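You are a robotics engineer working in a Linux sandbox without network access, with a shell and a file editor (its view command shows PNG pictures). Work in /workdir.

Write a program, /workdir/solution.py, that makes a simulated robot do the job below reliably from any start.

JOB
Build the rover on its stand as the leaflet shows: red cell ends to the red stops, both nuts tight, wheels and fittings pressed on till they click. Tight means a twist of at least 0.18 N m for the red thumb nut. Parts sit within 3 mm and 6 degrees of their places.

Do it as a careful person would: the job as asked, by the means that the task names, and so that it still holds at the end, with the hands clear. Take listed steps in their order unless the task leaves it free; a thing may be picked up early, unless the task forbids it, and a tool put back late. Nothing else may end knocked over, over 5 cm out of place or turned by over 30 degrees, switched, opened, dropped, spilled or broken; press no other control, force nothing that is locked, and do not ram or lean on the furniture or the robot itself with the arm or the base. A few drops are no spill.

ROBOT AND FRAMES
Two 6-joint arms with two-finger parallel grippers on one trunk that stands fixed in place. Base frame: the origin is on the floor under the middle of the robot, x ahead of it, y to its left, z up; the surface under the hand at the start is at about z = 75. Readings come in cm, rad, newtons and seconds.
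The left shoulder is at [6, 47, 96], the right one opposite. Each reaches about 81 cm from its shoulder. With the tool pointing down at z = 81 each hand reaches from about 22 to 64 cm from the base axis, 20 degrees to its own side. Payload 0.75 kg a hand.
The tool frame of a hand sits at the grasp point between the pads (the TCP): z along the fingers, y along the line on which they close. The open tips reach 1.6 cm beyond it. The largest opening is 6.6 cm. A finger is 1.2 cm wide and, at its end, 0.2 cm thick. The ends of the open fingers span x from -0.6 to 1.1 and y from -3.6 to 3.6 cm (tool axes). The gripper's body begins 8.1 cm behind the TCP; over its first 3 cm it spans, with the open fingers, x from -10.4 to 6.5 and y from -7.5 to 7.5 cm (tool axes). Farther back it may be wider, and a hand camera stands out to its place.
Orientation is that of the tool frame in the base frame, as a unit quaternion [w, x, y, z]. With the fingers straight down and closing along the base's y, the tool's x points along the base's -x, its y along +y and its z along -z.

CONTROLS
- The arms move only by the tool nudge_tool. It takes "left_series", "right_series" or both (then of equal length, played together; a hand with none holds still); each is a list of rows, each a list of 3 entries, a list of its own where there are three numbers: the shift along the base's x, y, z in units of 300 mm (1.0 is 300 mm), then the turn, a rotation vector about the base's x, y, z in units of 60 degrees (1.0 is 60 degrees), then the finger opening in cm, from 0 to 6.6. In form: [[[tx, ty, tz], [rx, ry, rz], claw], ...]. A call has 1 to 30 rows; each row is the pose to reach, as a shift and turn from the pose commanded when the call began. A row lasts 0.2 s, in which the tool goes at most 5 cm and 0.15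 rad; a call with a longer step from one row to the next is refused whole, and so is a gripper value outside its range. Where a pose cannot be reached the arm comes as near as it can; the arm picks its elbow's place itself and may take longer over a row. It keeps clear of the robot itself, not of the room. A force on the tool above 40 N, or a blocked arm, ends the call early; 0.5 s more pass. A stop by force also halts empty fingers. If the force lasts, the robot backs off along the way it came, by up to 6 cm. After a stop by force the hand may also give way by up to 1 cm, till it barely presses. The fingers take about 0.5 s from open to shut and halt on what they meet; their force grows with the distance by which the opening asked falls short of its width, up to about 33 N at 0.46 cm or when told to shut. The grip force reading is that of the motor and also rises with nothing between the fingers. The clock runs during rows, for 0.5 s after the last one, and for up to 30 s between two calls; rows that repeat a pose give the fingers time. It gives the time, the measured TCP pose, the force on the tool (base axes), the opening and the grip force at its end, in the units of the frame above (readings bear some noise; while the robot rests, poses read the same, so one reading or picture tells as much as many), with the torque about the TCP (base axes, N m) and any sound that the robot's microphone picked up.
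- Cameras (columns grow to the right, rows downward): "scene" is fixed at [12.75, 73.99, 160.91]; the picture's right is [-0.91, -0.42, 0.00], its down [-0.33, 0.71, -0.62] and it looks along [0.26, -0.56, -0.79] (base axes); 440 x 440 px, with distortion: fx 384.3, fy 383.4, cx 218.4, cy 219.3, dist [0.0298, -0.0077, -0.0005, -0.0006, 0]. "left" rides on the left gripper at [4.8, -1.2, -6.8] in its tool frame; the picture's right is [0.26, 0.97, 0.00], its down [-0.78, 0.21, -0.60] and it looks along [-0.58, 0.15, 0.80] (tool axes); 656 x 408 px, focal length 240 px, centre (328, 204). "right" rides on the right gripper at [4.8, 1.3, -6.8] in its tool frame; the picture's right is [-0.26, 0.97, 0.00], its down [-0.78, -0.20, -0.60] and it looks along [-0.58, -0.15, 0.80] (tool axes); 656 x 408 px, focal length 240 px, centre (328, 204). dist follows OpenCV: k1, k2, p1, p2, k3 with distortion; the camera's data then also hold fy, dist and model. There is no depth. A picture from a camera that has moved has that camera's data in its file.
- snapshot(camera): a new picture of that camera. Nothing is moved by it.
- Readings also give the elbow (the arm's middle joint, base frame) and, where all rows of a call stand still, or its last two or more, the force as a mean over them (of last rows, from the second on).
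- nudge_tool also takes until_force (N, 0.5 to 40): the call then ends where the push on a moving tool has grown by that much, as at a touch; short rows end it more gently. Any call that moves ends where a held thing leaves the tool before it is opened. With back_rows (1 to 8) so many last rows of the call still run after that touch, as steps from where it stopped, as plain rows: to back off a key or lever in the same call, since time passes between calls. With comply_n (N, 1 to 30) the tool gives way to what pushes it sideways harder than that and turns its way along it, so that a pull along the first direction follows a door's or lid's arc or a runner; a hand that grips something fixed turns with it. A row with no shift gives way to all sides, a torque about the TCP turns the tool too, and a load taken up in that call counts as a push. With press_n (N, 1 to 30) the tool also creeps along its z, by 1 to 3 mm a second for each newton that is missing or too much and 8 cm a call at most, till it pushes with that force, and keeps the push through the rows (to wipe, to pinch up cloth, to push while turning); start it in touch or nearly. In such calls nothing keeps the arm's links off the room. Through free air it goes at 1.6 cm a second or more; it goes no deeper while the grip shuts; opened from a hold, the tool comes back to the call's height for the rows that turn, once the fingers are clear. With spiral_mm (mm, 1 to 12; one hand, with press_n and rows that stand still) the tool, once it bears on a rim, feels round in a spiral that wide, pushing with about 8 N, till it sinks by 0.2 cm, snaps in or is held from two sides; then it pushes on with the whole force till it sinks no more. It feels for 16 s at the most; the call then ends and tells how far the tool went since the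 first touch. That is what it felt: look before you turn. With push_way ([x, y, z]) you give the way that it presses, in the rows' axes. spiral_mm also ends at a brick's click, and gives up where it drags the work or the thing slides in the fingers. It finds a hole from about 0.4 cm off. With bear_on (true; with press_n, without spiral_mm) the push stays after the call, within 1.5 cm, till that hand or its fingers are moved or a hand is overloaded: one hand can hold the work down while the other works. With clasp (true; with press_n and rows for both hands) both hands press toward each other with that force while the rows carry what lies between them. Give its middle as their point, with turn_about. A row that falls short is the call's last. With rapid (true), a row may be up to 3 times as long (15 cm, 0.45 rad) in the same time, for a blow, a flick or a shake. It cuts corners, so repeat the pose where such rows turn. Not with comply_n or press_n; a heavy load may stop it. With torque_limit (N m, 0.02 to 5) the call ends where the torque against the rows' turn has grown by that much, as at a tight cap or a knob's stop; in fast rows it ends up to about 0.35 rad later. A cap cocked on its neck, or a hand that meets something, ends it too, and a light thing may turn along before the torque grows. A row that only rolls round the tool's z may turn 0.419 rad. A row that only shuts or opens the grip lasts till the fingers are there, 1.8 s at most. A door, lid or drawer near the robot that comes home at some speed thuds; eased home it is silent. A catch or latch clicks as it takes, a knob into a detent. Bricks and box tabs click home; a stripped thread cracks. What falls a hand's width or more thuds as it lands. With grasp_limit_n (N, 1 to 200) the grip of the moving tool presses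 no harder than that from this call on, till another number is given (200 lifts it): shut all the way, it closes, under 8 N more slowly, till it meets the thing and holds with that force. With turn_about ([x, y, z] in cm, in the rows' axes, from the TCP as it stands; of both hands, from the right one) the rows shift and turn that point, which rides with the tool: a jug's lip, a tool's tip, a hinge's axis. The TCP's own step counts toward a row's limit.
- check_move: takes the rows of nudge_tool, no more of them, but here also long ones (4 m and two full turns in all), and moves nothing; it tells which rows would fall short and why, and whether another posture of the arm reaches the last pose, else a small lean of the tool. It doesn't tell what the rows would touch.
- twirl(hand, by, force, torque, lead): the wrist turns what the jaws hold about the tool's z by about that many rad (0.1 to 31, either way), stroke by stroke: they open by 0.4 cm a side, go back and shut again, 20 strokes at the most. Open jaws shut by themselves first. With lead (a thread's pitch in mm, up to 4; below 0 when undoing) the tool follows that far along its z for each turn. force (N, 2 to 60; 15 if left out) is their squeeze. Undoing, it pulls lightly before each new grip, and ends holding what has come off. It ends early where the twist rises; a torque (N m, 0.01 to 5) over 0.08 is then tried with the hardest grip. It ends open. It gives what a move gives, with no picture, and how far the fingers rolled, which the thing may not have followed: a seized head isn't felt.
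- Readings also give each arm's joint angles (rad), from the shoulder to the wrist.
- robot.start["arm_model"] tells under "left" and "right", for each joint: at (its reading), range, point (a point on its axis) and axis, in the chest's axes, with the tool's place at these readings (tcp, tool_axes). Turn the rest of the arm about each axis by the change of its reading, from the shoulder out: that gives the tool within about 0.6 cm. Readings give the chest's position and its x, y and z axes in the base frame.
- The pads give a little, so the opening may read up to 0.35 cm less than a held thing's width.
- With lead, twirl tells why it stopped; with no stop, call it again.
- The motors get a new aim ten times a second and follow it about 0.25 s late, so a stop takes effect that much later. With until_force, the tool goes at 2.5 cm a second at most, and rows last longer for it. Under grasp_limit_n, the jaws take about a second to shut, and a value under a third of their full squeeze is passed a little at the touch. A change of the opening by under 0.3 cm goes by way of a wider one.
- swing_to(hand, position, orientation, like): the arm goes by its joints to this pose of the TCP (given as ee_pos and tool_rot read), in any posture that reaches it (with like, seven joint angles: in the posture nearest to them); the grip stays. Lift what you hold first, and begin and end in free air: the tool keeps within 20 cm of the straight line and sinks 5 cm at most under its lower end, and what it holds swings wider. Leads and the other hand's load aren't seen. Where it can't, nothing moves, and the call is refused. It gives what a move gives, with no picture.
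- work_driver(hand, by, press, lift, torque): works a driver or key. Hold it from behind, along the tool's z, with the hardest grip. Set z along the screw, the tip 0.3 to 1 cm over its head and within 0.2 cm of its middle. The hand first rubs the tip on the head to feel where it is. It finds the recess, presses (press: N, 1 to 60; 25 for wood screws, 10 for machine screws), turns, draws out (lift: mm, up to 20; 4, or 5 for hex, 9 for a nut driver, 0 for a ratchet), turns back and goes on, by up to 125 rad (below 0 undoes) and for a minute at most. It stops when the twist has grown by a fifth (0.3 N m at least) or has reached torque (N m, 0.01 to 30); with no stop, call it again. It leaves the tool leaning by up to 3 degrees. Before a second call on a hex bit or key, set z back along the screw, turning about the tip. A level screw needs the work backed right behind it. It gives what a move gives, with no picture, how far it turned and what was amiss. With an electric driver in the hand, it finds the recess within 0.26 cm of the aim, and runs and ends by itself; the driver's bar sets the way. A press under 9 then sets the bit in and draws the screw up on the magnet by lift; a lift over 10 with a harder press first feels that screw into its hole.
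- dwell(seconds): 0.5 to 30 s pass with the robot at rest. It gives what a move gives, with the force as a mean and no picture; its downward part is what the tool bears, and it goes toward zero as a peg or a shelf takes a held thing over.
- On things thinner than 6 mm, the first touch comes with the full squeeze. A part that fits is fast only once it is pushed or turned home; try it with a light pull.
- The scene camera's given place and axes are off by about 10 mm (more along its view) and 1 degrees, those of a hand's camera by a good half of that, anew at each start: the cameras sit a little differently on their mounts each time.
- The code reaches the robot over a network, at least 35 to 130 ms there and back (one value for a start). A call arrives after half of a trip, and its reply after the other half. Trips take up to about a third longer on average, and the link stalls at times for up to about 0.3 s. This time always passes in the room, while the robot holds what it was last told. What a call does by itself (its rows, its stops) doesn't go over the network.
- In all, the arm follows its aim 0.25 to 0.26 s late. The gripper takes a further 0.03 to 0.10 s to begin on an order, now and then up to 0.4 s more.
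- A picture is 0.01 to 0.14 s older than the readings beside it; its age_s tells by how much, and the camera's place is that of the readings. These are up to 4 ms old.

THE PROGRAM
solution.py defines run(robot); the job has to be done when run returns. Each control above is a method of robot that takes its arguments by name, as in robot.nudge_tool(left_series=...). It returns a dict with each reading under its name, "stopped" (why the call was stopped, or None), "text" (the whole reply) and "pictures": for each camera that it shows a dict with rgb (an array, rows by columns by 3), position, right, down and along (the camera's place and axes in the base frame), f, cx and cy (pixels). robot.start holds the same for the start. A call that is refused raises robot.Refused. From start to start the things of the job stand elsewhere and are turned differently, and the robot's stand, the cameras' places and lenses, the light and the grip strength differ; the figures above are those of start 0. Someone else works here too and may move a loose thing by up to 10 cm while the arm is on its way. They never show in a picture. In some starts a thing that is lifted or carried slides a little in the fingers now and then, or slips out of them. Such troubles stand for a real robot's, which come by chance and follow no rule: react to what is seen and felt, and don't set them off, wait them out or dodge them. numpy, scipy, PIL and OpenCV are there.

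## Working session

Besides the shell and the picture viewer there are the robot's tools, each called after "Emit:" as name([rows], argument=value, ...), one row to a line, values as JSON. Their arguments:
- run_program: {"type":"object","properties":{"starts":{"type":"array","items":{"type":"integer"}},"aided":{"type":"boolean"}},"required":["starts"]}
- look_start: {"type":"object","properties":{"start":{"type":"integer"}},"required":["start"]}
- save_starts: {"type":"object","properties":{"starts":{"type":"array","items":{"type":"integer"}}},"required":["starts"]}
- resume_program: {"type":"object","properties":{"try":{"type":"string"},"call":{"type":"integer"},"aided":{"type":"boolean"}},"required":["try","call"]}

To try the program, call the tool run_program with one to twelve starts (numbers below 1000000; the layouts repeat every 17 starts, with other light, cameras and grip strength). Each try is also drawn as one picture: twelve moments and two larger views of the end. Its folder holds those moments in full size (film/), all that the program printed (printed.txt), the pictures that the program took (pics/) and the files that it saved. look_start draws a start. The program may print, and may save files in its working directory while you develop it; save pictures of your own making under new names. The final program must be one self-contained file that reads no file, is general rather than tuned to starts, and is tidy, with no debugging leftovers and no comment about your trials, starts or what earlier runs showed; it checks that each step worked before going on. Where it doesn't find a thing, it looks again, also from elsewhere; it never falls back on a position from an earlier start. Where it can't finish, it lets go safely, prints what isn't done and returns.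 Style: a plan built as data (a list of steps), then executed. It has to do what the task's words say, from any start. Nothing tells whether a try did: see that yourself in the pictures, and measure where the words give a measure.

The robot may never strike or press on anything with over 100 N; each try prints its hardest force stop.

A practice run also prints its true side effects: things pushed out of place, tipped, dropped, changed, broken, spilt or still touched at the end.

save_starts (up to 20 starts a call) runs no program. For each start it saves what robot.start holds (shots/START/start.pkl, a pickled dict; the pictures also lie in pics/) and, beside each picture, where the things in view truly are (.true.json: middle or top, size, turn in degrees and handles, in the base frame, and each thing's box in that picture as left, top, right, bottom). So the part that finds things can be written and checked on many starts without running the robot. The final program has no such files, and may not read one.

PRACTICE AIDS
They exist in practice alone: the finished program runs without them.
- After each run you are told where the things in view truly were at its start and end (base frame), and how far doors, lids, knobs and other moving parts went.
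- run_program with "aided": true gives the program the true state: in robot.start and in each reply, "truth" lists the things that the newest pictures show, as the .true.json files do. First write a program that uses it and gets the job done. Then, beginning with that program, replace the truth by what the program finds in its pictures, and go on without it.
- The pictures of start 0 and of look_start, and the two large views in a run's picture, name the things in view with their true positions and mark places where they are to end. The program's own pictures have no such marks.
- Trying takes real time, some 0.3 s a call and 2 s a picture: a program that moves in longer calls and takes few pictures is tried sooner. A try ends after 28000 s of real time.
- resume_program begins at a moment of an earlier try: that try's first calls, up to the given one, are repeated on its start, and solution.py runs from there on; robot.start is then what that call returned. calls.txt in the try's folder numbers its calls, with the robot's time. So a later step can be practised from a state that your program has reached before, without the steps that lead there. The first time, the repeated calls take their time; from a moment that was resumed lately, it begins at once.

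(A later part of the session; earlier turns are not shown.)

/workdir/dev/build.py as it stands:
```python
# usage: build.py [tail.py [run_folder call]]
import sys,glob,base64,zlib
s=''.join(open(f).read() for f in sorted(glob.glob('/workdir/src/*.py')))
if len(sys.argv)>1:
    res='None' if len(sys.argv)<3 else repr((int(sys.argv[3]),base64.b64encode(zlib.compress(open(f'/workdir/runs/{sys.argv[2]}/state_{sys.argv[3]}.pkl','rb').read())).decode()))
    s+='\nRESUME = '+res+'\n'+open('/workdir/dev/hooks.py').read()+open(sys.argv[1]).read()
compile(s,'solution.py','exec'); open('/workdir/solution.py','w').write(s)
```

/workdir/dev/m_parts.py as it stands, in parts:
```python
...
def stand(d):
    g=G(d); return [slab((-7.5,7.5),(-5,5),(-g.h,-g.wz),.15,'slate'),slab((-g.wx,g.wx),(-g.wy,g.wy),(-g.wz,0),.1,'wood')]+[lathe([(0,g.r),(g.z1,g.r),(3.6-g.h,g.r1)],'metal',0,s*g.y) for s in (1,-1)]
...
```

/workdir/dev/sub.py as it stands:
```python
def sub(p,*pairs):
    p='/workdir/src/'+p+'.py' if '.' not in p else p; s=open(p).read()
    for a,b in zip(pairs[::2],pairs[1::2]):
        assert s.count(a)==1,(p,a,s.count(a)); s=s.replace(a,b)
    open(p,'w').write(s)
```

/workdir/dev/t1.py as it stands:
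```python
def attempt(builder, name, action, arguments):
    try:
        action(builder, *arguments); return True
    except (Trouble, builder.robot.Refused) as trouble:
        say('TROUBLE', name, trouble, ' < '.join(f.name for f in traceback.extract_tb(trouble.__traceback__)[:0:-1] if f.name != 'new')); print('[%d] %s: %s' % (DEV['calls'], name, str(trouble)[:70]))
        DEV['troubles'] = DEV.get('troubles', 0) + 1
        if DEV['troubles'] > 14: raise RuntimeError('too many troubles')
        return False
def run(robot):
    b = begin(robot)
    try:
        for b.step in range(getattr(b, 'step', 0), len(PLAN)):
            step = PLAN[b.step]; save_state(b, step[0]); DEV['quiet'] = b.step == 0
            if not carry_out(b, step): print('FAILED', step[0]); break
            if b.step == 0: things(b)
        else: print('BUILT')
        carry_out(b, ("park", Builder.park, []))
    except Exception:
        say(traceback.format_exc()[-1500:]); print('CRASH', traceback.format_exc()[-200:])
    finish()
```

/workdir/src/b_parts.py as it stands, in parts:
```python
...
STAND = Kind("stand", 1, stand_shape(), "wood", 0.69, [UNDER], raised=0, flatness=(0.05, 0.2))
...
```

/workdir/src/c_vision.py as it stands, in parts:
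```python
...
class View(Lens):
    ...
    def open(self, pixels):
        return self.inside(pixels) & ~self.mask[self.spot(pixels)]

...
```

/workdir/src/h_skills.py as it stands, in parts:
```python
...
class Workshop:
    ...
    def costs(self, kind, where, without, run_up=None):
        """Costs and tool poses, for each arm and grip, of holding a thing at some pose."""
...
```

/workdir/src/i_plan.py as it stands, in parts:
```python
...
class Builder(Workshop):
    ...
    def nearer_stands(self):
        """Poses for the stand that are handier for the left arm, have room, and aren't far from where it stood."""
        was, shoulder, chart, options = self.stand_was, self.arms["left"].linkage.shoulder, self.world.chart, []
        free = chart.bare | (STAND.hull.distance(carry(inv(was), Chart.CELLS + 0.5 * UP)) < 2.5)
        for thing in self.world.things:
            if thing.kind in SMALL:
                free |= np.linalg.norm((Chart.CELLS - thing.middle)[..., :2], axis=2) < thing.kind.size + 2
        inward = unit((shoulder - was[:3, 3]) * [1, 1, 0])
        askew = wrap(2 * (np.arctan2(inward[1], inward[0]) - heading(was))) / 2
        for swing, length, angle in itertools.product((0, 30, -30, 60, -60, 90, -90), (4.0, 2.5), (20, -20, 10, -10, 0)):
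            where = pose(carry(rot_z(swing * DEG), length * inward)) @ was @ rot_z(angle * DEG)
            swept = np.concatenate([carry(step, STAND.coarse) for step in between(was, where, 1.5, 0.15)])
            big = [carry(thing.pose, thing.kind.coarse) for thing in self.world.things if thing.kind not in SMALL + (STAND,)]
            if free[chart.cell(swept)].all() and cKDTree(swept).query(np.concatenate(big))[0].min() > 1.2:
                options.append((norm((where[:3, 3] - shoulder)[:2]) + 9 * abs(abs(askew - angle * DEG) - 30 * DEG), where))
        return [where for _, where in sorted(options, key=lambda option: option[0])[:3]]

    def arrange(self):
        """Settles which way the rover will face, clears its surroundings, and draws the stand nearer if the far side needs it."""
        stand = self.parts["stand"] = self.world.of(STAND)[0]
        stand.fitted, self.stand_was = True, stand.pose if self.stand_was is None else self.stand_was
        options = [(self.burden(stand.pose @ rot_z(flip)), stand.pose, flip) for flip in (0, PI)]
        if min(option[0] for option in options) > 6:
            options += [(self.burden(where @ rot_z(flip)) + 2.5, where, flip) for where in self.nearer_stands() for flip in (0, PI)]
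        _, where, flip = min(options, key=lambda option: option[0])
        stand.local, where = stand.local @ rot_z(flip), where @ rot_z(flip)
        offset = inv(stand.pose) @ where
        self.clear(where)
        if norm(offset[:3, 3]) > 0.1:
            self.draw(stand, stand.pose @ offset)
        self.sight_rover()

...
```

```bash
cd /workdir; grep -v " see \|settled\|jaws\|bore" /tmp/sim23/log.txt | cut -c1-210 | head -40; cat dev/stub.py | head -30; ls runs | tr '\n' ' '
```

```text
[0 0s] STATE find the kit rss 96 MB
[178 300s] things chassis 27.3 [47.1 51.4 77.4]; deck 34.5 [48.1 37.6 77.3]; bumper 32.3 [45.  62.  76.8]; nut 11.5 [27.3 45.2 76. ]; stand 42.7 [54.6 16.4 76.8]; nut 19.3 [32.  16.2 76. ]; motor 30.9 [47.9 -6.
[178 300s] STATE make room round the stand rss 214 MB
[178 300s]   rehearse motor ginf h0.0; motor ginf h0.0; motor ginf h0.0; cell ginf h0.0; cell ginf h0.0; bumper g4.1 h0.0; nut ginf h0.0; antenna g2.6 h10.0; wheel ginf h0.0; wheel ginf h0.0
[178 300s] burden 94.5 [54.6  16.36] -100
[178 300s]   rehearse motor ginf h0.0; motor ginf h0.0; motor ginf h0.0; cell ginf h0.0; cell ginf h0.0; deck ginf h0.0; nut ginf h0.0; antenna g0.2 h10.0; lidar ginf h0.0; wheel ginf h0.0
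[178 300s] burden 103.2 [54.6  16.36] 80
[178 300s]   rehearse chassis ginf h0.0; motor ginf h0.0; motor ginf h0.0; cell ginf h0.0; cell ginf h0.0; bumper ginf h0.0; deck g3.4 h0.0; nut ginf h0.0; antenna g1.7 h10.0; wheel ginf h0.0
[178 300s] burden 92.8 [52.74 19.9 ] -80
[178 300s]   rehearse chassis ginf h0.0; motor ginf h0.0; motor ginf h0.0; cell ginf h0.0; cell ginf h0.0; deck ginf h0.0; nut ginf h0.0; antenna g0.2 h4.2; lidar g3.4 h0.0; wheel ginf h0.0
[178 300s] burden 89.8 [52.74 19.9 ] 100
[178 300s]   rehearse chassis ginf h0.0; motor ginf h0.0; motor ginf h0.0; motor ginf h0.0; cell ginf h0.0; cell ginf h0.0; bumper ginf h0.0; deck ginf h0.0; nut ginf h0.0; nut g3.8 h0.0; antenna g0.9 h10.0; li
[178 300s] burden 115.4 [54.76 20.35] -80
[178 300s]   rehearse chassis ginf h0.0; motor ginf h0.0; motor ginf h0.0; motor ginf h0.0; cell ginf h0.0; cell ginf h0.0; deck ginf h0.0; nut g3.8 h0.0; nut ginf h0.0; antenna g0.2 h4.2; lidar ginf h0.0; whee
[178 300s] burden 111.3 [54.76 20.35] 100
[178 300s]   rehearse chassis ginf h0.0; motor ginf h0.0; motor ginf h0.0; motor ginf h0.0; cell ginf h0.0; cell ginf h0.0; bumper ginf h0.0; deck ginf h0.0; nut ginf h0.0; nut g3.8 h0.0; antenna g0.6 h10.0; li
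[178 300s] burden 116.0 [54.76 20.35] -90
[178 300s]   rehearse chassis ginf h0.0; motor ginf h0.0; motor ginf h0.0; motor ginf h0.0; cell ginf h0.0; cell ginf h0.0; deck ginf h0.0; nut g3.8 h0.0; nut ginf h0.0; antenna g0.2 h4.2; lidar ginf h0.0; whee
[178 300s] burden 111.3 [54.76 20.35] 90
[178 300s]   rehearse chassis ginf h0.0; motor ginf h0.0; motor ginf h0.0; cell ginf h0.0; cell ginf h0.0; deck ginf h0.0; nut ginf h0.0; antenna g0.2 h6.6; lidar g3.4 h0.0; wheel ginf h0.0
[178 300s] TROUBLE make room round the stand no grip takes the stand to its place route < draw < arrange
[183 309s]   rehearse motor ginf h0.0; motor ginf h0.0; motor ginf h0.0; cell ginf h0.0; cell ginf h0.0; deck ginf h0.0; nut ginf h0.0; antenna g0.2 h10.0; lidar ginf h0.0; wheel ginf h0.0
[183 309s] burden 103.2 [54.6  16.36] 80
[183 309s]   rehearse motor ginf h0.0; motor ginf h0.0; motor ginf h0.0; cell ginf h0.0; cell ginf h0.0; bumper g4.1 h0.0; nut ginf h0.0; antenna g2.6 h10.0; wheel ginf h0.0; wheel ginf h0.0
[183 309s] burden 94.5 [54.6  16.36] -100
[183 309s]   rehearse chassis ginf h0.0; motor ginf h0.0; motor ginf h0.0; cell ginf h0.0; cell ginf h0.0; bumper ginf h0.0; deck g3.4 h0.0; nut ginf h0.0; antenna g1.7 h10.0; wheel ginf h0.0
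[183 309s] burden 92.8 [52.74 19.9 ] -80
[183 309s]   rehearse chassis ginf h0.0; motor ginf h0.0; motor ginf h0.0; cell ginf h0.0; cell ginf h0.0; deck ginf h0.0; nut ginf h0.0; antenna g0.2 h6.6; lidar g3.4 h0.0; wheel ginf h0.0
[183 309s] burden 91.0 [52.74 19.9 ] 100
[183 309s]   rehearse chassis ginf h0.0; motor ginf h0.0; motor ginf h0.0; motor ginf h0.0; cell ginf h0.0; cell ginf h0.0; bumper ginf h0.0; deck ginf h0.0; nut ginf h0.0; nut g3.8 h0.0; antenna g0.9 h10.0; li
[183 309s] burden 115.4 [54.76 20.35] -80
[183 309s]   rehearse chassis ginf h0.0; motor ginf h0.0; motor ginf h0.0; motor ginf h0.0; cell ginf h0.0; cell ginf h0.0; deck ginf h0.0; nut g3.8 h0.0; nut ginf h0.0; antenna g0.2 h6.6; lidar ginf h0.0; whee
[183 309s] burden 112.5 [54.76 20.35] 100
[183 309s]   rehearse chassis ginf h0.0; motor ginf h0.0; motor ginf h0.0; motor ginf h0.0; cell ginf h0.0; cell ginf h0.0; bumper ginf h0.0; deck ginf h0.0; nut ginf h0.0; nut g3.8 h0.0; antenna g0.6 h10.0; li
[183 309s] burden 116.0 [54.76 20.35] -90
[183 309s]   rehearse chassis ginf h0.0; motor ginf h0.0; motor ginf h0.0; motor ginf h0.0; cell ginf h0.0; cell ginf h0.0; deck ginf h0.0; nut g3.8 h0.0; nut ginf h0.0; antenna g0.2 h6.6; lidar ginf h0.0; whee
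[183 309s] burden 112.5 [54.76 20.35] 90
[183 309s]   rehearse chassis ginf h0.0; motor ginf h0.0; motor ginf h0.0; cell ginf h0.0; cell ginf h0.0; deck ginf h0.0; nut ginf h0.0; antenna g0.2 h4.2; lidar g3.4 h0.0; wheel ginf h0.0
[183 309s] TROUBLE make room round the stand no grip takes the stand to its place route < draw < arrange
[187 312s]   rehearse motor ginf h0.0; motor ginf h0.0; motor ginf h0.0; cell ginf h0.0; cell ginf h0.0; bumper g4.1 h0.0; nut ginf h0.0; antenna g2.6 h10.0; wheel ginf h0.0; wheel ginf h0.0
# kinematic stand-in with perfect sight, for catching slips in the code and the planning
import runpy,sys,os,pickle,numpy as np,time
D='/tmp/stub'+sys.argv[1]*sys.argv[1].isdigit(); os.makedirs(D,exist_ok=True); os.chdir(D)
G={'__name__':'sol'}; exec(compile(open('/workdir/solution.py').read(),'solution.py','exec'),G); globals().update({k:v for k,v in G.items() if k[:2]!='__'})
class Robot:
    class Refused(Exception): pass
    def __init__(s,n):
        s.start=pickle.load(open(f'/workdir/shots/{n}/start.pkl','rb')); s.r={k:v for k,v in s.start.items()}; s.r['text']=''; s.r['stopped']=None; s.n=0; s.rows=0; s.pics=0
        s.T={k:Linkage(k).tool(np.delete(s.r[k+'_joint angles'],2)) for k in ('left','right')}
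    def nudge_tool(s,**kw):
        for side in s.T:
            rows=kw.get(side+'_series')
            if not rows: continue
            assert len(rows)<=30; last=s.T[side]
            for p,w,c in rows:
                T=moved(s.T[side],np.r_[np.array(p)*30,np.array(w)*PI/3]); d=step_between(last,T); assert norm(d[:3])<=5 and (norm(d[3:])<=.15 or norm(d[:3])<1e-6 and norm(d[3:])<.419),d; last=T
            s.T[side]=T; q=Linkage(side).joints(T); s.r[side+'_joint angles']=list(np.insert(q,2,0)); s.r[side+'_ee_pos']=list(T[:3,3])
            s.r[side+'_finger_gap']=c if c>0 else s.width
            s.r['time_s']+=len(rows)*.2+.6
        return dict(s.r)
    def snapshot(s,camera): s.pics+=1; return dict(s.r)
    def __getattr__(s,k): return lambda **kw: dict(s.r)
Arm.PLAY=Arm.PLAY_PER_CM=np.zeros(6); Arm.SAG=np.zeros(6); Arm.STIFFNESS=np.ones(6)*1e9
class V: pass
_e=exposure; G['exposure']=lambda v,*a:(0,0,0) if isinstance(v,V) else _e(v,*a); Workshop.linked=lambda s:True
def snap(s): s.robot.snapshot(camera=s.side); return V()
Arm.snapshot=snap; Eye.calibrate=lambda s,v:1; World.observe=lambda *a,**k:True; World.check_ends=lambda *a:None; World.discover=lambda *a:None
_take=Workshop.take
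def take(s,thing,arm,grip,tool): R.width=grip.width-.1; return _take(s,thing,arm,grip,tool)
Workshop.take=take
002_start2 003_start2 005_start2 006_start2 007_start2 007_start3 007_start4 008_start0 008_start1 008_start10 008_start11 008_start12 008_start2 008_start3 008_start5 008_start6 008_start7 008_start8 008_start9 009_start2 010_start17 010_start18 010_start20 010_start21 010_start22 010_start23 010_start24 010_start25 010_start27 010_start28 010_start31 010_start33 011_start2 012_start2 013_start2 014_start2 015_start2 016_start2 017_start2 017_start3 018_start2 019_start2 020_start2 021_start2 022_start2 023_start2 024_start2 025_start2 026_start2 027_start2 028_start21 029_start34 029_start39 029_start43 029_start46 030_start34 031_start38 031_start40 031_start47 031_start51 032_start52 032_start54 032_start57 032_start64 033_start36 033_start41 033_start42 033_start44 033_start45 033_start56 033_start60 033_start63 
```

```bash
cd /workdir; python - <<'EOF'
exec(open('dev/sub.py').read())
sub('i_plan',"""        return [where for _, where in sorted(options, key=lambda option: option[0])[:3]]
""","""        stand = self.parts["stand"]
        now = self.costs(STAND, stand.pose, stand)[0]
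        places = (where for _, where in sorted(options, key=lambda option: option[0]))
        return list(itertools.islice((where for where in places if np.isfinite(now + self.costs(STAND, where, stand)[0]).any()), 3))
""")
EOF
python dev/build.py dev/t1.py; (timeout 500 python dev/stub.py 38 > /tmp/a.txt 2>&1 & timeout 500 python dev/stub.py 40 > /tmp/b.txt 2>&1; wait); tail -n 5 /tmp/a.txt /tmp/b.txt; grep -h "route bumper\|drawn" /tmp/stub38/log.txt /tmp/stub40/log.txt; rm -rf /tmp/src_034; cp -r src /tmp/src_034
```

```text
==> /tmp/a.txt <==
BUILT
38 sim 1090s pics 213 cpu 63s

==> /tmp/b.txt <==
BUILT
40 sim 1268s pics 234 cpu 101s
[238 283s] route bumper [37.45 57.17 76.62] left grip 1 lean 2 relay None
[21 18s] drawn [-0.02  0.02  0.03  0.   -0.   -0.  ] [-3.38  2.09 -0.03] 20
[265 333s] route bumper [45.19 62.28 76.48] left grip 5 lean 14 relay None
```

Emit:
run_program(starts=[45,60,41,63,36,48,49,50])

```text
start 45: the program ran to its end; ended at 1314 s after 917 calls; force stops 0; side effects: none; picture: runs/034_start45/film.png
truly, at the start (base frame, cm): build stand middle [46.5, 39.4, 76.8], turned -177.0 degrees; orange chassis middle [47.4, 71.3, 77.4], turned -90.0 degrees; blue deck middle [47.6, 55.4, 77.7], turned -87.0 degrees; gear motor middle [48.1, 14.3, 76.6], turned -174.0 degrees; gear motor middle [48.1, 5.1, 76.6], turned -174.0 degrees; gear motor middle [42.7, 14.3, 76.6], turned -174.0 degrees; gear motor middle [42.7, 5.1, 76.6], turned -174.0 degrees; teal cell middle [48.1, -3.9, 76.3], turned -160.0 degrees; teal cell middle [42.7, -3.9, 76.3], turned -160.0 degrees; rover wheel middle [55.1, 15.8, 78.4], turned -102.0 degrees; rover wheel middle [55.1, 9.1, 78.4], turned -102.0 degrees; rover wheel middle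 [55.1, 2.4, 78.4], turned -102.0 degrees; rover wheel middle [55.1, -4.3, 78.4], turned -102.0 degrees; red thumb nut middle [37.5, 42.3, 75.8], turned -81.0 degrees; red thumb nut middle [31.8, 34.7, 75.8], turned 170.0 degrees; white bumper middle [26.3, 63.2, 76.4], turned 92.0 degrees
truly, at the end (base frame, cm): build stand middle [46.5, 39.4, 76.8], turned -177.0 degrees; orange chassis middle [46.6, 38.5, 79.8], turned 2.0 degrees; blue deck middle [46.6, 39.4, 82.2], turned 3.0 degrees; gear motor middle [43.2, 33.1, 79.4], turned 91.0 degrees; gear motor middle [42.7, 45.4, 79.4], turned 92.0 degrees; rover wheel middle [54.4, 33.6, 79.5], turned 93.0 degrees; rover wheel middle [39.2, 33.0, 79.4], turned 91.0 degrees; rover wheel middle [53.8, 45.9, 79.4], turned -88.0 degrees; rover wheel middle [38.7, 45.3, 79.4], turned 92.0 degrees; red thumb nut middle [41.8, 39.2, 81.9], turned -135.0 degrees; red thumb nut middle [51.2, 39.6, 81.9], turned -9.0 degrees; white bumper middle [47.0, 28.6, 79.6], turned 3.0 degrees; green rover board middle [46.3, 44.8, 82.5], turned 3.0 degrees; round laser scanner middle [46.7, 37.0, 84.7], turned -79.0 degrees; blue sonar sensor middle [47.0, 31.1, 83.0], turned 2.0 degrees; black aerial middle [50.7, 47.8, 85.8], turned 99.0 degrees
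[710] fit the antenna: the antenna doesn't go in
BUILT

start 60: the program ran to its end; ended at 2505 s after 1774 calls; force stops 0; side effects: none; picture: runs/034_start60/film.png
truly, at the start (base frame, cm): build stand middle [52.5, 15.0, 76.8], turned -90.0 degrees; orange chassis middle [52.3, 51.3, 77.4], turned -90.0 degrees; blue deck middle [54.6, 33.5, 77.7], turned -122.0 degrees; gear motor middle [53.1, -5.7, 76.6], turned -173.0 degrees; gear motor middle [53.1, -14.9, 76.6], turned -173.0 degrees; gear motor middle [47.7, -5.7, 76.6], turned -173.0 degrees; gear motor middle [47.7, -14.9, 76.6], turned -173.0 degrees; teal cell middle [53.1, -23.9, 76.3], turned -161.0 degrees; teal cell middle [47.7, -23.9, 76.3], turned -161.0 degrees; rover wheel middle [60.1, -4.2, 78.4], turned -104.0 degrees; rover wheel middle [60.1, -10.9, 78.4], turned -104.0 degrees; rover wheel middle [60.1, -17.6, 78.4], turned -104.0 degrees; rover wheel middle [60.1, -24.3, 78.4], turned -104.0 degrees; red thumb nut middle [35.5, 15.1, 75.8], turned 73.0 degrees; red thumb nut middle [33.0, 56.6, 75.8], turned -50.0 degrees; white bumper middle [31.9, 41.0, 76.4], turned 76.0 degrees
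truly, at the end (base frame, cm): orange chassis middle [54.3, 18.0, 79.8], turned 68.0 degrees; blue deck middle [53.5, 18.3, 82.2], turned 68.0 degrees; gear motor middle [46.4, 17.3, 79.4], turned 158.0 degrees; rover wheel middle [62.0, 23.1, 79.4], turned -22.0 degrees; rover wheel middle [56.3, 9.0, 79.4], turned 158.0 degrees; rover wheel middle [50.5, 27.7, 79.4], turned -22.0 degrees; rover wheel middle [61.4, -23.9, 78.4], turned 177.0 degrees; red thumb nut middle [51.7, 14.0, 81.9], turned 152.0 degrees; red thumb nut middle [55.2, 22.7, 81.9], turned 43.0 degrees; white bumper middle [63.5, 14.4, 79.6], turned 68.0 degrees; green rover board middle [48.5, 20.3, 82.5], turned 68.0 degrees; round laser scanner middle [55.7, 17.4, 84.7], turned 123.0 degrees; blue sonar sensor middle [61.2, 15.3, 83.0], turned 67.0 degrees; black aerial middle [47.5, 25.6, 85.8], turned -23.0 degrees; yellow lead middle [37.6, -49.8, 75.7]; yellow plug middle [35.4, -39.6, 76.0], turned 180.0 degrees
[995] fit the rear left wheel: the right arm stopped: stopped in row 4 (right hand): the held thing l
[997] regroup: the wheel slipped out
[1157] fit the rear right wheel: the rear right wheel doesn't go in
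[1247] fit the rear right wheel: the rear right wheel doesn't go in
[1353] fit the rear right wheel: the rear right wheel doesn't go in
[1508] fit the rear right wheel: the rear right wheel doesn't go in
[1630] fit the rear right wheel: the rear right wheel doesn't go in
[1759] fit the rear right wheel: a pose is out of reach
FAILED fit the rear right wheel

start 41: the program ran to its end; ended at 1206 s after 851 calls; force stops 0; side effects: none; picture: runs/034_start41/film.png
truly, at the start (base frame, cm): build stand middle [33.5, 30.8, 76.8], turned 178.0 degrees; orange chassis middle [47.3, 66.3, 77.4], turned -90.0 degrees; blue deck middle [47.7, 46.5, 77.7], turned 98.0 degrees; gear motor middle [48.1, 9.3, 76.6], turned -174.0 degrees; gear motor middle [48.1, 0.1, 76.6], turned -174.0 degrees; gear motor middle [42.7, 9.3, 76.6], turned -174.0 degrees; gear motor middle [42.7, 0.1, 76.6], turned -174.0 degrees; teal cell middle [48.1, -8.9, 76.3], turned -161.0 degrees; teal cell middle [42.7, -8.9, 76.3], turned -161.0 degrees; rover wheel middle [55.1, 10.8, 78.4], turned -104.0 degrees; rover wheel middle [55.1, 4.1, 78.4], turned -104.0 degrees; rover wheel middle [55.1, -2.6, 78.4], turned -104.0 degrees; rover wheel middle [55.1, -9.3, 78.4], turned -104.0 degrees; red thumb nut middle [28.1, 75.8, 75.8], turned -164.0 degrees; red thumb nut middle [27.2, 57.0, 75.8], turned 170.0 degrees; white bumper middle [35.4, 58.2, 76.7], turned -166.0 degrees
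truly, at the end (base frame, cm): build stand middle [33.5, 30.9, 76.8], turned 178.0 degrees; orange chassis middle [43.4, 31.6, 78.4], turned 180.0 degrees; blue deck middle [44.0, 30.7, 80.8], turned -180.0 degrees; gear motor middle [39.8, 24.4, 79.0], turned 180.0 degrees; rover wheel middle [55.5, 10.6, 78.4], turned 0.0 degrees; rover wheel middle [55.6, 3.9, 78.4], turned -180.0 degrees; rover wheel middle [55.4, -2.8, 78.4], turned 0.0 degrees; rover wheel middle [55.5, -9.4, 78.4], turned 0.0 degrees; red thumb nut middle [28.1, 75.8, 75.8], turned -164.0 degrees; red thumb nut middle [39.4, 30.6, 81.7], turned 114.0 degrees; white bumper middle [43.3, 41.4, 78.2], turned 180.0 degrees; green rover board middle [48.5, 17.9, 76.1], turned 14.0 degrees; round laser scanner middle [65.5, -16.5, 76.9], turned 63.0 degrees; blue sonar sensor middle [38.4, -15.7, 75.7], turned -151.0 degrees; black aerial middle [35.3, -11.0, 79.9], turned -90.0 degrees; rover parts tray middle [44.9, 0.4, 77.0], turned -90.0 degrees
[375] fit the bumper: the bumper doesn't go in
[505] fit the bumper: the bumper doesn't go in
[716] tighten the left nut: the nut isn't seen on its stud
[729] regroup: the rover isn't where it was
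[739] regroup: the rover isn't where it was
[749] regroup: the rover isn't where it was
[755] tighten the left nut: the left arm stopped: stopped in row 7 (left hand): the held thing lef
[767] regroup: the rover isn't where it was
[777] regroup: the rover isn't where it was
[787] regroup: the rover isn't where it was
[802] tighten the left nut: the nut isn't seen on its stud
[815] regroup: the rover isn't where it was
[825] regroup: the rover isn't where it was
[835] regroup: the rover isn't where it was
[851] tighten the left nut: the nut isn't seen on its stud
CRASH on.py", line 2631, in attempt
    if DEV['troubles'] > 14: raise RuntimeError('too many troubles')
                             ^^^^^^^^^^^^^^^^^^^^^^^^^^^^^^^^^^^^^^^
RuntimeError: too many troubles

start 63: the program ran to its end; ended at 1596 s after 1051 calls; force stops 0; side effects: none; picture: runs/034_start63/film.png
truly, at the start (base frame, cm): build stand middle [53.7, 17.8, 76.8], turned 70.0 degrees; orange chassis middle [47.6, 52.1, 77.4], turned -89.0 degrees; blue deck middle [50.0, 36.1, 77.7], turned -110.0 degrees; gear motor middle [48.1, -5.7, 76.6], turned -173.0 degrees; gear motor middle [48.1, -14.9, 76.6], turned -173.0 degrees; gear motor middle [42.7, -5.7, 76.6], turned -173.0 degrees; gear motor middle [42.7, -14.9, 76.6], turned -173.0 degrees; teal cell middle [48.1, -23.9, 76.3], turned -161.0 degrees; teal cell middle [42.7, -23.9, 76.3], turned -161.0 degrees; rover wheel middle [55.1, -4.2, 78.4], turned -104.0 degrees; rover wheel middle [55.1, -10.9, 78.4], turned -104.0 degrees; rover wheel middle [55.1, -17.6, 78.4], turned -104.0 degrees; rover wheel middle [55.1, -24.3, 78.4], turned -104.0 degrees; red thumb nut middle [27.4, 25.4, 75.8], turned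 -89.0 degrees; red thumb nut middle [37.1, 24.2, 75.8], turned 52.0 degrees; white bumper middle [33.3, 51.7, 76.7], turned -89.0 degrees
truly, at the end (base frame, cm): orange chassis middle [54.4, 17.5, 79.8], turned 70.0 degrees; blue deck middle [53.5, 17.9, 82.2], turned 70.0 degrees; rover wheel middle [61.9, 22.9, 79.4], turned -20.0 degrees; rover wheel middle [56.7, 8.6, 79.4], turned -21.0 degrees; rover wheel middle [50.2, 27.1, 79.4], turned 160.0 degrees; rover wheel middle [45.2, 12.8, 79.4], turned -18.0 degrees; red thumb nut middle [55.1, 22.3, 81.9], turned 81.0 degrees; red thumb nut middle [51.9, 13.4, 81.9], turned 151.0 degrees; white bumper middle [63.7, 14.2, 79.6], turned 70.0 degrees; green rover board middle [48.4, 19.7, 82.5], turned 70.0 degrees; round laser scanner middle [55.7, 17.1, 84.7], turned 179.0 degrees; blue sonar sensor middle [61.3, 15.0, 83.0], turned 71.0 degrees; black aerial middle [47.3, 24.9, 85.8], turned 1.0 degrees; yellow lead middle [32.6, -49.8, 75.7]; yellow plug middle [30.4, -39.7, 76.0], turned 180.0 degrees; yellow plug middle [34.8, -39.7, 76.0], turned -180.0 degrees
the antenna may not sit right
BUILT

start 36: the program ran to its end; ended at 1810 s after 1125 calls; force stops 1, the hardest at 40 N; side effects: none; picture: runs/034_start36/film.png
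truly, at the start (base frame, cm): build stand middle [47.5, 20.0, 76.8], turned -90.0 degrees; orange chassis middle [47.4, 56.3, 77.4], turned -90.0 degrees; blue deck middle [50.6, 37.6, 77.7], turned -158.0 degrees; gear motor middle [48.1, -0.7, 76.6], turned -172.0 degrees; gear motor middle [48.1, -9.9, 76.6], turned -172.0 degrees; gear motor middle [42.7, -0.7, 76.6], turned -172.0 degrees; gear motor middle [42.7, -9.9, 76.6], turned -172.0 degrees; teal cell middle [48.1, -18.9, 76.3], turned -160.0 degrees; teal cell middle [42.7, -18.9, 76.3], turned -160.0 degrees; rover wheel middle [55.1, 0.8, 78.4], turned -103.0 degrees; rover wheel middle [55.1, -5.9, 78.4], turned -103.0 degrees; rover wheel middle [55.1, -12.6, 78.4], turned -103.0 degrees; rover wheel middle [55.1, -19.3, 78.4], turned -103.0 degrees; red thumb nut middle [28.1, 31.3, 75.8], turned -119.0 degrees; red thumb nut middle [34.9, 13.8, 75.8], turned 72.0 degrees; white bumper middle [32.1, 53.9, 76.7], turned -105.0 degrees
truly, at the end (base frame, cm): build stand middle [47.5, 20.0, 76.8], turned -90.0 degrees; orange chassis middle [48.4, 20.0, 79.8], turned 89.0 degrees; blue deck middle [47.5, 20.0, 82.2], turned 88.0 degrees; gear motor middle [53.5, 16.1, 79.5], turned 179.0 degrees; gear motor middle [41.2, 16.5, 79.5], turned 179.0 degrees; rover wheel middle [55.1, 0.4, 78.4], turned -3.0 degrees; rover wheel middle [54.9, -6.3, 78.4], turned -2.0 degrees; rover wheel middle [54.8, -13.0, 78.4], turned -3.0 degrees; rover wheel middle [54.8, -19.6, 78.4], turned 178.0 degrees; red thumb nut middle [47.6, 24.7, 81.9], turned 42.0 degrees; red thumb nut middle [47.3, 15.3, 81.9], turned -28.0 degrees; white bumper middle [58.3, 19.7, 79.6], turned 88.0 degrees; green rover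 board middle [32.2, 11.5, 76.1], turned -85.0 degrees; round laser scanner middle [41.9, -26.9, 76.9], turned -95.0 degrees; blue sonar sensor middle [55.8, 19.7, 83.0], turned 88.0 degrees; black aerial middle [34.6, -20.9, 79.9], turned -91.0 degrees
[150] fit the rear right motor: a pose is out of reach
[752] fit the board: the board doesn't go in
[854] fit the board: the board doesn't go in
[989] fit the board: the board doesn't go in
[1033] fit the board: the fingers don't close on the board alone
[1076] fit the board: the fingers don't close on the board alone
[1119] fit the board: the fingers don't close on the board alone
FAILED fit the board

start 48: the program ran to its end; ended at 1688 s after 1154 calls; force stops 0; side effects: none; picture: runs/034_start48/film.png
truly, at the start (base frame, cm): build stand middle [53.1, 28.4, 76.8], turned -22.0 degrees; orange chassis middle [45.2, 70.4, 77.4], turned -87.0 degrees; blue deck middle [46.8, 56.7, 77.7], turned -87.0 degrees; gear motor middle [48.1, 9.3, 76.6], turned -159.0 degrees; gear motor middle [48.1, 0.1, 76.6], turned -159.0 degrees; gear motor middle [42.7, 9.3, 76.6], turned -159.0 degrees; gear motor middle [42.7, 0.1, 76.6], turned -159.0 degrees; teal cell middle [48.1, -8.9, 76.3], turned -145.0 degrees; teal cell middle [42.7, -8.9, 76.3], turned -145.0 degrees; rover wheel middle [55.1, 10.8, 78.4], turned -100.0 degrees; rover wheel middle [55.1, 4.1, 78.4], turned -100.0 degrees; rover wheel middle [55.1, -2.6, 78.4], turned -100.0 degrees; rover wheel middle [55.1, -9.3, 78.4], turned -100.0 degrees; red thumb nut middle [55.3, 41.8, 75.8], turned -33.0 degrees; red thumb nut middle [34.5, 39.5, 75.8], turned 124.0 degrees; white bumper middle [30.9, 69.7, 76.7], turned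 -87.0 degrees
truly, at the end (base frame, cm): orange chassis middle [50.4, 33.4, 79.8], turned 149.0 degrees; blue deck middle [50.0, 32.6, 82.2], turned 149.0 degrees; gear motor middle [43.6, 29.2, 79.4], turned 58.0 degrees; rover wheel middle [55.7, 10.9, 78.4], turned -180.0 degrees; rover wheel middle [46.7, 41.8, 79.4], turned 59.0 degrees; rover wheel middle [46.3, 2.4, 78.4], turned -175.0 degrees; rover wheel middle [55.6, -9.2, 78.4], turned 0.0 degrees; red thumb nut middle [54.0, 30.1, 81.9], turned 87.0 degrees; red thumb nut middle [45.9, 35.0, 81.9], turned -112.0 degrees; white bumper middle [55.5, 41.8, 79.6], turned 149.0 degrees; green rover board middle [47.2, 28.0, 82.5], turned 149.0 degrees; round laser scanner middle [51.2, 34.7, 84.7], turned 109.0 degrees; blue sonar sensor middle [54.3, 39.7, 83.0], turned 149.0 degrees; black aerial middle [41.9, 27.9, 85.8], turned 19.0 degrees; yellow lead middle [32.6, -34.8, 75.7]; white lead middle [40.8, -34.9, 75.7]
[1005] fit the front right wheel: the front right wheel doesn't go in
[1016] fit the front right wheel: the deck isn't seen
[1046] fit the front right wheel: no clear way for the hand
[1078] fit the front right wheel: the deck isn't seen
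[1110] fit the front right wheel: the deck isn't seen
[1139] fit the front right wheel: the deck isn't seen
FAILED fit the front right wheel

start 49: the program ran to its end; ended at 1846 s after 1394 calls; force stops 0; side effects: none; picture: runs/034_start49/film.png
truly, at the start (base frame, cm): build stand middle [47.0, 31.1, 76.8], turned 180.0 degrees; orange chassis middle [52.4, 66.3, 77.4], turned -90.0 degrees; blue deck middle [53.3, 52.5, 77.7], turned -90.0 degrees; gear motor middle [53.1, 9.3, 76.6], turned -173.0 degrees; gear motor middle [53.1, 0.1, 76.6], turned -173.0 degrees; gear motor middle [47.7, 9.3, 76.6], turned -173.0 degrees; gear motor middle [47.7, 0.1, 76.6], turned -173.0 degrees; teal cell middle [53.1, -8.9, 76.3], turned -161.0 degrees; teal cell middle [47.7, -8.9, 76.3], turned -161.0 degrees; rover wheel middle [60.1, 10.8, 78.4], turned -104.0 degrees; rover wheel middle [60.1, 4.1, 78.4], turned -104.0 degrees; rover wheel middle [60.1, -2.6, 78.4], turned -104.0 degrees; rover wheel middle [60.1, -9.3, 78.4], turned -104.0 degrees; red thumb nut middle [37.1, 41.5, 75.8], turned -60.0 degrees; red thumb nut middle [31.4, 64.6, 75.8], turned -77.0 degrees; white bumper middle [38.0, 66.3, 76.7], turned -90.0 degrees
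truly, at the end (base frame, cm): orange chassis middle [45.9, 29.8, 79.8], turned -9.0 degrees; blue deck middle [46.1, 30.7, 82.2], turned -8.0 degrees; gear motor middle [41.6, 25.2, 79.4], turned 81.0 degrees; gear motor middle [43.5, 37.4, 79.5], turned 81.0 degrees; rover wheel middle [60.9, 11.2, 78.4], turned 3.0 degrees; rover wheel middle [61.0, 4.1, 78.4], turned -7.0 degrees; rover wheel middle [61.0, -2.6, 78.4], turned -4.0 degrees; rover wheel middle [60.9, -9.3, 78.4], turned 0.0 degrees; red thumb nut middle [41.4, 31.4, 81.9], turned -105.0 degrees; red thumb nut middle [50.7, 30.0, 81.9], turned 41.0 degrees; white bumper middle [44.4, 20.0, 79.6], turned -9.0 degrees; green rover board middle [46.9, 36.0, 82.5], turned -8.0 degrees; round laser scanner middle [45.8, 28.3, 84.7], turned 94.0 degrees; blue sonar sensor middle [44.9, 22.5, 83.0], turned -8.0 degrees; black aerial middle [51.8, 38.2, 85.8], turned 77.0 degrees; yellow lead middle [37.6, -34.8, 75.7]
[882] fit the front left wheel: the front left wheel doesn't go in
[964] fit the front left wheel: the front left wheel doesn't go in
[1065] fit the front left wheel: the front left wheel doesn't go in
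[1170] fit the front left wheel: the front left wheel doesn't go in
[1289] fit the front left wheel: the front left wheel doesn't go in
[1381] fit the front left wheel: the front left wheel doesn't go in
FAILED fit the front left wheel

start 50: the program ran to its end; ended at 1465 s after 989 calls; force stops 0; side effects: none; picture: runs/034_start50/film.png
truly, at the start (base frame, cm): build stand middle [47.5, 25.0, 76.8], turned -90.0 degrees; orange chassis middle [47.8, 61.4, 77.4], turned -89.0 degrees; blue deck middle [52.2, 41.5, 77.7], turned -102.0 degrees; gear motor middle [48.1, 4.3, 76.6], turned -172.0 degrees; gear motor middle [48.1, -4.9, 76.6], turned -172.0 degrees; gear motor middle [42.7, 4.3, 76.6], turned -172.0 degrees; gear motor middle [42.7, -4.9, 76.6], turned -172.0 degrees; teal cell middle [48.1, -13.9, 76.3], turned -159.0 degrees; teal cell middle [42.7, -13.9, 76.3], turned -159.0 degrees; rover wheel middle [55.1, 5.8, 78.4], turned -103.0 degrees; rover wheel middle [55.1, -0.9, 78.4], turned -103.0 degrees; rover wheel middle [55.1, -7.6, 78.4], turned -103.0 degrees; rover wheel middle [55.1, -14.3, 78.4], turned -103.0 degrees; red thumb nut middle [29.8, 69.4, 76.0], turned -169.0 degrees; red thumb nut middle [34.3, 21.6, 75.8], turned -130.0 degrees; white bumper middle [33.4, 61.2, 76.7], turned -89.0 degrees
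truly, at the end (base frame, cm): build stand middle [47.5, 25.0, 76.8], turned -90.0 degrees; orange chassis middle [46.5, 25.0, 79.8], turned -91.0 degrees; blue deck middle [47.5, 25.0, 82.2], turned -92.0 degrees; rover wheel middle [41.1, 17.6, 79.4], turned 179.0 degrees; rover wheel middle [41.5, 32.7, 79.4], turned -1.0 degrees; rover wheel middle [53.4, 17.3, 79.4], turned 178.0 degrees; rover wheel middle [53.8, 32.4, 79.4], turned -1.0 degrees; red thumb nut middle [47.4, 20.3, 81.9], turned 28.0 degrees; red thumb nut middle [47.6, 29.7, 81.9], turned -5.0 degrees; white bumper middle [36.7, 25.3, 79.6], turned -92.0 degrees; green rover board middle [52.9, 24.8, 82.5], turned -92.0 degrees; round laser scanner middle [45.1, 25.0, 84.7], turned -41.0 degrees; blue sonar sensor middle [39.2, 25.2, 83.0], turned -92.0 degrees; black aerial middle [55.6, 20.2, 85.8], turned 29.0 degrees; yellow lead middle [32.6, -39.8, 75.7]; white lead middle [40.8, -39.8, 75.7]
[856] fit the rear left wheel: the left arm stopped: left hand out of reach, approached as far as the
[938] fit the rear right wheel: the fingers don't close on the wheel alone
BUILT
```

```bash
cd /workdir; sed -n 268,300p src/i_plan.py; grep -n "STATE fit the .* wheel" runs/034_start49/log.txt; awk -F'[][ ]' '$2>=790 && $2<=885' runs/034_start49/log.txt | grep -v "see deck" | cut -c1-150 | head -90
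```

```text
        return arm.clicked

    def insert(self, arm, seat):
        """Brings the held thing home; it is drawn out and tried anew if it doesn't go in."""
        thing, self.way_in = arm.held, self.goal(seat)[1]
        for _ in range(4):
            if self.press_home(arm, seat, 0) if arm.clicked else self.enter(arm, seat):
                self.way_in = -UP
                return
            arm.line(pose((self.misfit(seat, thing)[0] - seat.depth - 0.6) * self.way_in) @ arm.pose, stride=0.5)
            self.check_hold(arm, self.landmark)
        raise Trouble(f"the {seat.name} doesn't go in")

    def arc(self, arm, where, nut, grip):
        """The longest clockwise turn that a grip can give a nut at some pose: its first angle and its sweep."""
        obstacles, pitch = self.obstacles(where[:3, 3], nut), 6 * DEG
        obstacles = obstacles[np.linalg.norm(obstacles - where[:3, 3], axis=1) < 25]
        tools = np.array([where @ rot_z(-k * pitch) @ grip.tool for k in range(60)])
        joints = arm.tool.joints_for(tools)
        good = np.isfinite(strain(joints)) & (np.abs(joints - np.roll(joints, 1, 0)).max(1) < 0.4)
        good &= [ok and np.isfinite(crowding(*clearance(tool, grip.opening, obstacles))) for tool, ok in zip(tools, good)]
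        runs = [np.argmin(np.r_[np.roll(good, -k), False]) for k in range(60)]
        return -np.argmax(runs) * pitch, max(max(runs) - 1, 0) * pitch

    def roll(self, arm, axis, hold, first, last, push=None):
        """Turns the hand about the z axis of a pose, from one angle to another."""
        angles = np.linspace(first, last, int(abs(last - first) / 0.13) + 2)[1:]
        stopped = arm.follow(arm.postures([axis @ rot_z(angle) @ hold for angle in angles]), push and -push * UP)
        if stopped and not (push and "left the tool" in stopped and arm.gap > 2):
            raise Trouble(f"the {arm.side} arm stopped: {stopped}")

    def reach_nut(self, seat):
        """Brings an open hand round a nut that is on its stud."""
793:[763 1152s] STATE fit the front left wheel rss 316 MB
[790 1192s]   bore [-0.3  -0.08 -0.01] [-0.   0.3  0.1] F [ 7.8 -2.8 -2.4] gap 5.84
[791 1192s]   see wheel True q1.22 sh1.00 n187 d [-0. -0.  0.] [-0.3 -0.  -0. ]
[791 1192s]   misfit 1.09 0.12 0.4 off seat [0.01 0.12 1.09] [-0.1 -0.4  0. ]
[792 1193s]   bore [-0.46 -0.11 -0.07] [ 0.1  0.9 -0.2] F [ 9.9 -3.1 -3. ] gap 5.84
[793 1193s]   see wheel True q1.22 sh1.00 n187 d [0. 0. 0.] [ 0.  0. -0.]
[793 1193s]   misfit 1.07 0.11 1.1 off seat [-0.05  0.12  1.07] [-0.5 -0.9  0. ]
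[794 1197s]   rubbed 0.11 [ 0.08 -0.05 -0.08] [ 0.  -0.3 -0.3] F [-0.1  2.4  0.1] gap 5.84
[795 1197s]   see wheel True q1.21 sh1.00 n186 d [-0.  0. -0.] [-0. -0. -0.]
[795 1197s]   misfit 1.03 0.12 0.4 off seat [0.04 0.12 1.03] [-0.2  0.3 -0. ]
[796 1201s]   rubbed 0.22 [ 0.15 -0.02 -0.1 ] [-0.  -0.3 -0.4] F [-0.9  2.2 -0.1] gap 5.84
[797 1201s]   see wheel True q1.22 sh1.00 n182 d [0. 0. 0.] [-0.1  0.  -0. ]
[797 1201s]   misfit 0.98 0.16 0.6 off seat [0.14 0.1  0.98] [-0.5  0.3  0. ]
[798 1204s]   rubbed 0.33 [ 0.29  0.1  -0.21] [ 0.2 -0.8 -0.1] F [-0.6  2.1  2.6] gap 5.84
[799 1204s]   see wheel True q1.22 sh1.00 n182 d [-0.  0.  0.] [-0.3 -0.  -0. ]
[799 1204s]   misfit 0.77 0.10 0.8 off seat [0.13 0.01 0.77] [-0.2  0.8 -0. ]
[800 1206s]   bore [-0.49 -0.06  0.01] [ 0.3  0.3 -0. ] F [10.3 -4.4 -4.2] gap 5.84
[801 1206s]   see wheel True q1.22 sh1.00 n181 d [ 0.  0. -0.] [ 0. -0.  0.]
[801 1206s]   misfit 0.84 0.18 0.4 off seat [0.14 0.12 0.84] [-0.2 -0.3  0. ]
[802 1209s]   rubbed 0.11 [ 0.1  -0.06 -0.07] [ 0.3 -0.5 -0.1] F [-0.3  2.3 -0.1] gap 5.84
[803 1209s]   see wheel True q1.22 sh1.00 n182 d [ 0. -0. -0.] [-0. -0. -0.]
[803 1209s]   misfit 0.80 0.21 0.6 off seat [0.2 0.1 0.8] [-0.1  0.6 -0. ]
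[804 1213s]   rubbed 0.22 [ 0.09 -0.06 -0.14] [ 0.  -0.5 -0.3] F [2.1 1.  1. ] gap 5.84
[805 1213s]   see wheel True q1.21 sh1.00 n182 d [ 0.  0. -0.] [-0. -0.  0.]
[805 1213s]   misfit 0.76 0.24 0.8 off seat [0.24 0.11 0.76] [-0.4  0.7  0. ]
[806 1216s]   rubbed 0.33 [ 0.28 -0.04 -0.06] [ 0.  -0.9 -0.4] F [ 0.8  2.4 -0.8] gap 5.84
[807 1216s]   see wheel True q1.20 sh1.00 n182 d [0. 0. 0.] [ 0. -0. -0.]
[807 1216s]   misfit 0.53 0.40 1.1 off seat [0.41 0.13 0.53] [-0.4  1.   0. ]
[808 1218s]   bore [-0.48 -0.02 -0.05] [ 0.4  0.9 -0.2] F [ 9.3 -4.4 -2.8] gap 5.84
[809 1218s]   see wheel True q1.19 sh1.00 n181 d [ 0.  0. -0.] [ 0. -0. -0.]
[809 1218s]   misfit 0.61 0.47 0.9 off seat [0.41 0.2  0.61] [-0.5 -0.7 -0. ]
[810 1222s]   rubbed 0.11 [ 0.13 -0.01 -0.08] [ 0.1 -0.5 -0.4] F [ 2.4 -0.3  0.8] gap 5.84
[811 1222s]   see wheel True q1.19 sh1.00 n181 d [ 0. -0. -0.] [-0.1 -0.   0. ]
[811 1222s]   misfit 0.56 0.47 0.8 off seat [0.45 0.2  0.56] [-0.5  0.6 -0. ]
[812 1225s]   rubbed 0.22 [0.82 0.21 0.33] [-0.4 -1.6  0.1] F [-4.8  2.8 -0.3] gap 5.84
[813 1225s]   see wheel True q1.13 sh1.00 n183 d [0. 0. 0.] [0.2 0.  0. ]
[813 1225s]   misfit -0.16 0.88 1.6 off seat [ 0.93 -0.04 -0.16] [0.2 1.6 0. ]
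[813 1225s] enter False
[813 1225s]   misfit -0.16 0.88 1.6 off seat [ 0.93 -0.04 -0.16] [0.2 1.6 0. ]
[815 1227s]   see wheel True q1.10 sh1.00 n175 d [-0.    0.01  0.02] [-0.1 -0.  -0. ]
[817 1228s]   see wheel True q1.12 sh1.00 n179 d [ 0.   -0.01 -0.03] [ 0.4 -0.  -0. ]
[821 1233s]   settled [ 0.04 -0.04 -0.06] [-0.1 -0.   0. ] F [-5.2  2.7  0.9]
[821 1233s]   misfit 1.46 0.07 0.0 off seat [-0.05  0.05  1.46] [ 0.  0. -0.]
[822 1234s]   bore [-0.04  0.1   0.17] [-0.   0.1 -0.1] F [ 5.7 -2.9 -1.4] gap 5.84
[823 1234s]   see wheel True q1.16 sh1.00 n185 d [ 0. -0.  0.] [-0.5 -0.  -0. ]
[823 1234s]   misfit 1.09 0.19 0.4 off seat [ 0.18 -0.04  1.09] [-0.4  0.  -0. ]
[824 1235s]   bore [-0.02  0.15  0.14] [-0.2  0.2  0.2] F [ 5.7 -2.4 -2.7] gap 5.84
[825 1235s]   see wheel True q1.19 sh1.00 n182 d [-0.    0.    0.01] [-0.1  0.   0. ]
[825 1235s]   misfit 0.72 0.20 0.3 off seat [ 0.17 -0.08  0.72] [-0.3 -0.1 -0. ]
[826 1236s]   bore [-0.33 -0.05  0.07] [-0.1  0.5 -0. ] F [ 6.5 -2.5 -2.7] gap 5.84
[827 1236s]   see wheel True q1.17 sh1.00 n182 d [-0. -0. -0.] [-0. -0.  0.]
[827 1236s]   misfit 0.62 0.15 0.6 off seat [0.12 0.09 0.62] [-0.4 -0.4 -0. ]
[828 1240s]   rubbed 0.11 [ 0.15  0.01 -0.02] [ 0.  -0.5 -0.2] F [1.9 1.  0.6] gap 5.84
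[829 1240s]   see wheel True q1.15 sh1.00 n186 d [0. 0. 0.] [-0.  0. -0.]
[829 1240s]   misfit 0.65 0.14 0.7 off seat [0.07 0.14 0.65] [-0.5  0.5 -0. ]
[830 1244s]   rubbed 0.22 [ 0.05 -0.09 -0.09] [-0.1 -0.2 -0.5] F [1.5 1.  1.3] gap 5.84
[831 1244s]   see wheel True q1.18 sh1.00 n182 d [ 0.  0. -0.] [-0. -0.  0.]
[831 1244s]   misfit 0.68 0.19 0.7 off seat [0.12 0.18 0.68] [-0.5  0.4  0. ]
[832 1248s]   rubbed 0.33 [ 0.16 -0.08 -0.19] [-0.2 -0.5 -0.4] F [0.7 1.7 1.6] gap 5.84
[833 1248s]   see wheel True q1.16 sh1.00 n183 d [ 0. -0. -0.] [ 0. -0. -0.]
[833 1248s]   misfit 0.61 0.20 0.7 off seat [0.15 0.17 0.61] [-0.4  0.5 -0. ]
[834 1251s]   rubbed 0.44 [ 0.26 -0.01 -0.16] [-0.3 -0.7 -0.2] F [0.7 2.6 3.2] gap 5.84
[835 1251s]   see wheel True q1.13 sh1.00 n187 d [ 0. -0. -0.] [-0.1 -0.   0. ]
[835 1251s]   misfit 0.43 0.31 0.9 off seat [0.33 0.06 0.43] [-0.1  0.9 -0. ]
[836 1253s]   bore [-0.19 -0.05  0.15] [-0.1  0.  -0.1] F [ 5.7 -2.1 -1.6] gap 5.84
[837 1253s]   see wheel True q1.08 sh1.00 n189 d [ 0.  0. -0.] [ 0.2 -0.  -0. ]
[837 1253s]   misfit 0.18 0.50 0.3 off seat [0.48 0.13 0.18] [-0.3  0.1  0. ]
[838 1254s]   bore [-0.19 -0.05  0.15] [-0.2  0.2  0.1] F [ 5.2 -2.  -2.2] gap 5.84
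[839 1255s]   bore [-0.2  -0.06  0.15] [-0.1  0.1  0.1] F [ 5.5 -2.5 -2.4] gap 5.84
[840 1256s]   bore [-0.12 -0.07  0.14] [-0.   0.3  0.1] F [ 6.  -2.9 -1.8] gap 5.84
[841 1258s]   bore [-0.06 -0.11  0.16] [-0.1 -0.2  0.1] F [ 3.7 -1.2 -2.4] gap 5.84
[842 1258s]   bore [-0.18 -0.1   0.14] [-0.3  0.  -0.1] F [ 5.3 -1.6 -1.8] gap 5.84
[843 1260s]   bore [-0.24 -0.11  0.12] [-0.2  0.2  0. ] F [ 5.6 -1.8 -2.1] gap 5.84
[843 1260s] press_home False
[843 1260s] enter False
[843 1260s]   misfit -0.46 0.47 0.2 off seat [ 0.44  0.15 -0.46] [-0.  -0.2 -0. ]
[845 1261s]   see wheel True q1.07 sh1.00 n178 d [-0.    0.    0.02] [-0.1  0.  -0. ]
[847 1263s]   see wheel True q1.06 sh1.00 n177 d [ 0.   -0.01 -0.02] [-0.2 -0.  -0. ]
[849 1265s]   settled [ 0.13 -0.03  0.03] [-0.1 -0.2  0.1] F [-0.4  0.  -2.1]
[849 1265s]   misfit 1.37 0.04 0.2 off seat [0.04 0.02 1.37] [ 0.1  0.1 -0. ]
[850 1266s]   bore [-0.03  0.04 -0.04] [0.1 0.3 0.1] F [ 5.1 -2.6 -2.7] gap 5.84
[851 1266s]   see wheel True q1.13 sh1.00 n186 d [-0.    0.    0.01] [-0. -0.  0.]
[851 1266s]   misfit 1.06 0.07 0.5 off seat [-0.03  0.08  1.06] [-0.4 -0.3 -0. ]
[852 1267s]   bore [ 0.03  0.07 -0.04] [0.2 0.6 0.2] F [ 4.9 -2.4 -2.1] gap 5.84
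[853 1267s]   see wheel True q1.12 sh1.00 n189 d [0. 0. 0.] [ 0. -0. -0.]
[853 1267s]   misfit 0.66 0.03 0.6 off seat [-0.03  0.04  0.66] [-0.4 -0.4  0. ]
[854 1269s]   bore [-0.26 -0.04 -0.15] [-0.1  0.5  0.2] F [ 6.  -1.8 -2.6] gap 5.84
[855 1269s]   see wheel True q1.11 sh1.00 n183 d [-0.    0.    0.01] [-0.1  0.   0. ]
[855 1269s]   misfit 0.55 0.18 0.6 off seat [-0.13  0.15  0.55] [-0.3 -0.6 -0. ]
[856 1272s]   rubbed 0.11 [ 0.13 -0.07 -0.22] [ 0.3 -0.2 -0.2] F [1.2 1.1 1.3] gap 5.84
[857 1272s]   see wheel True q1.15 sh1.00 n184 d [-0.  0.  0.] [ 0.2  0.  -0. ]
```

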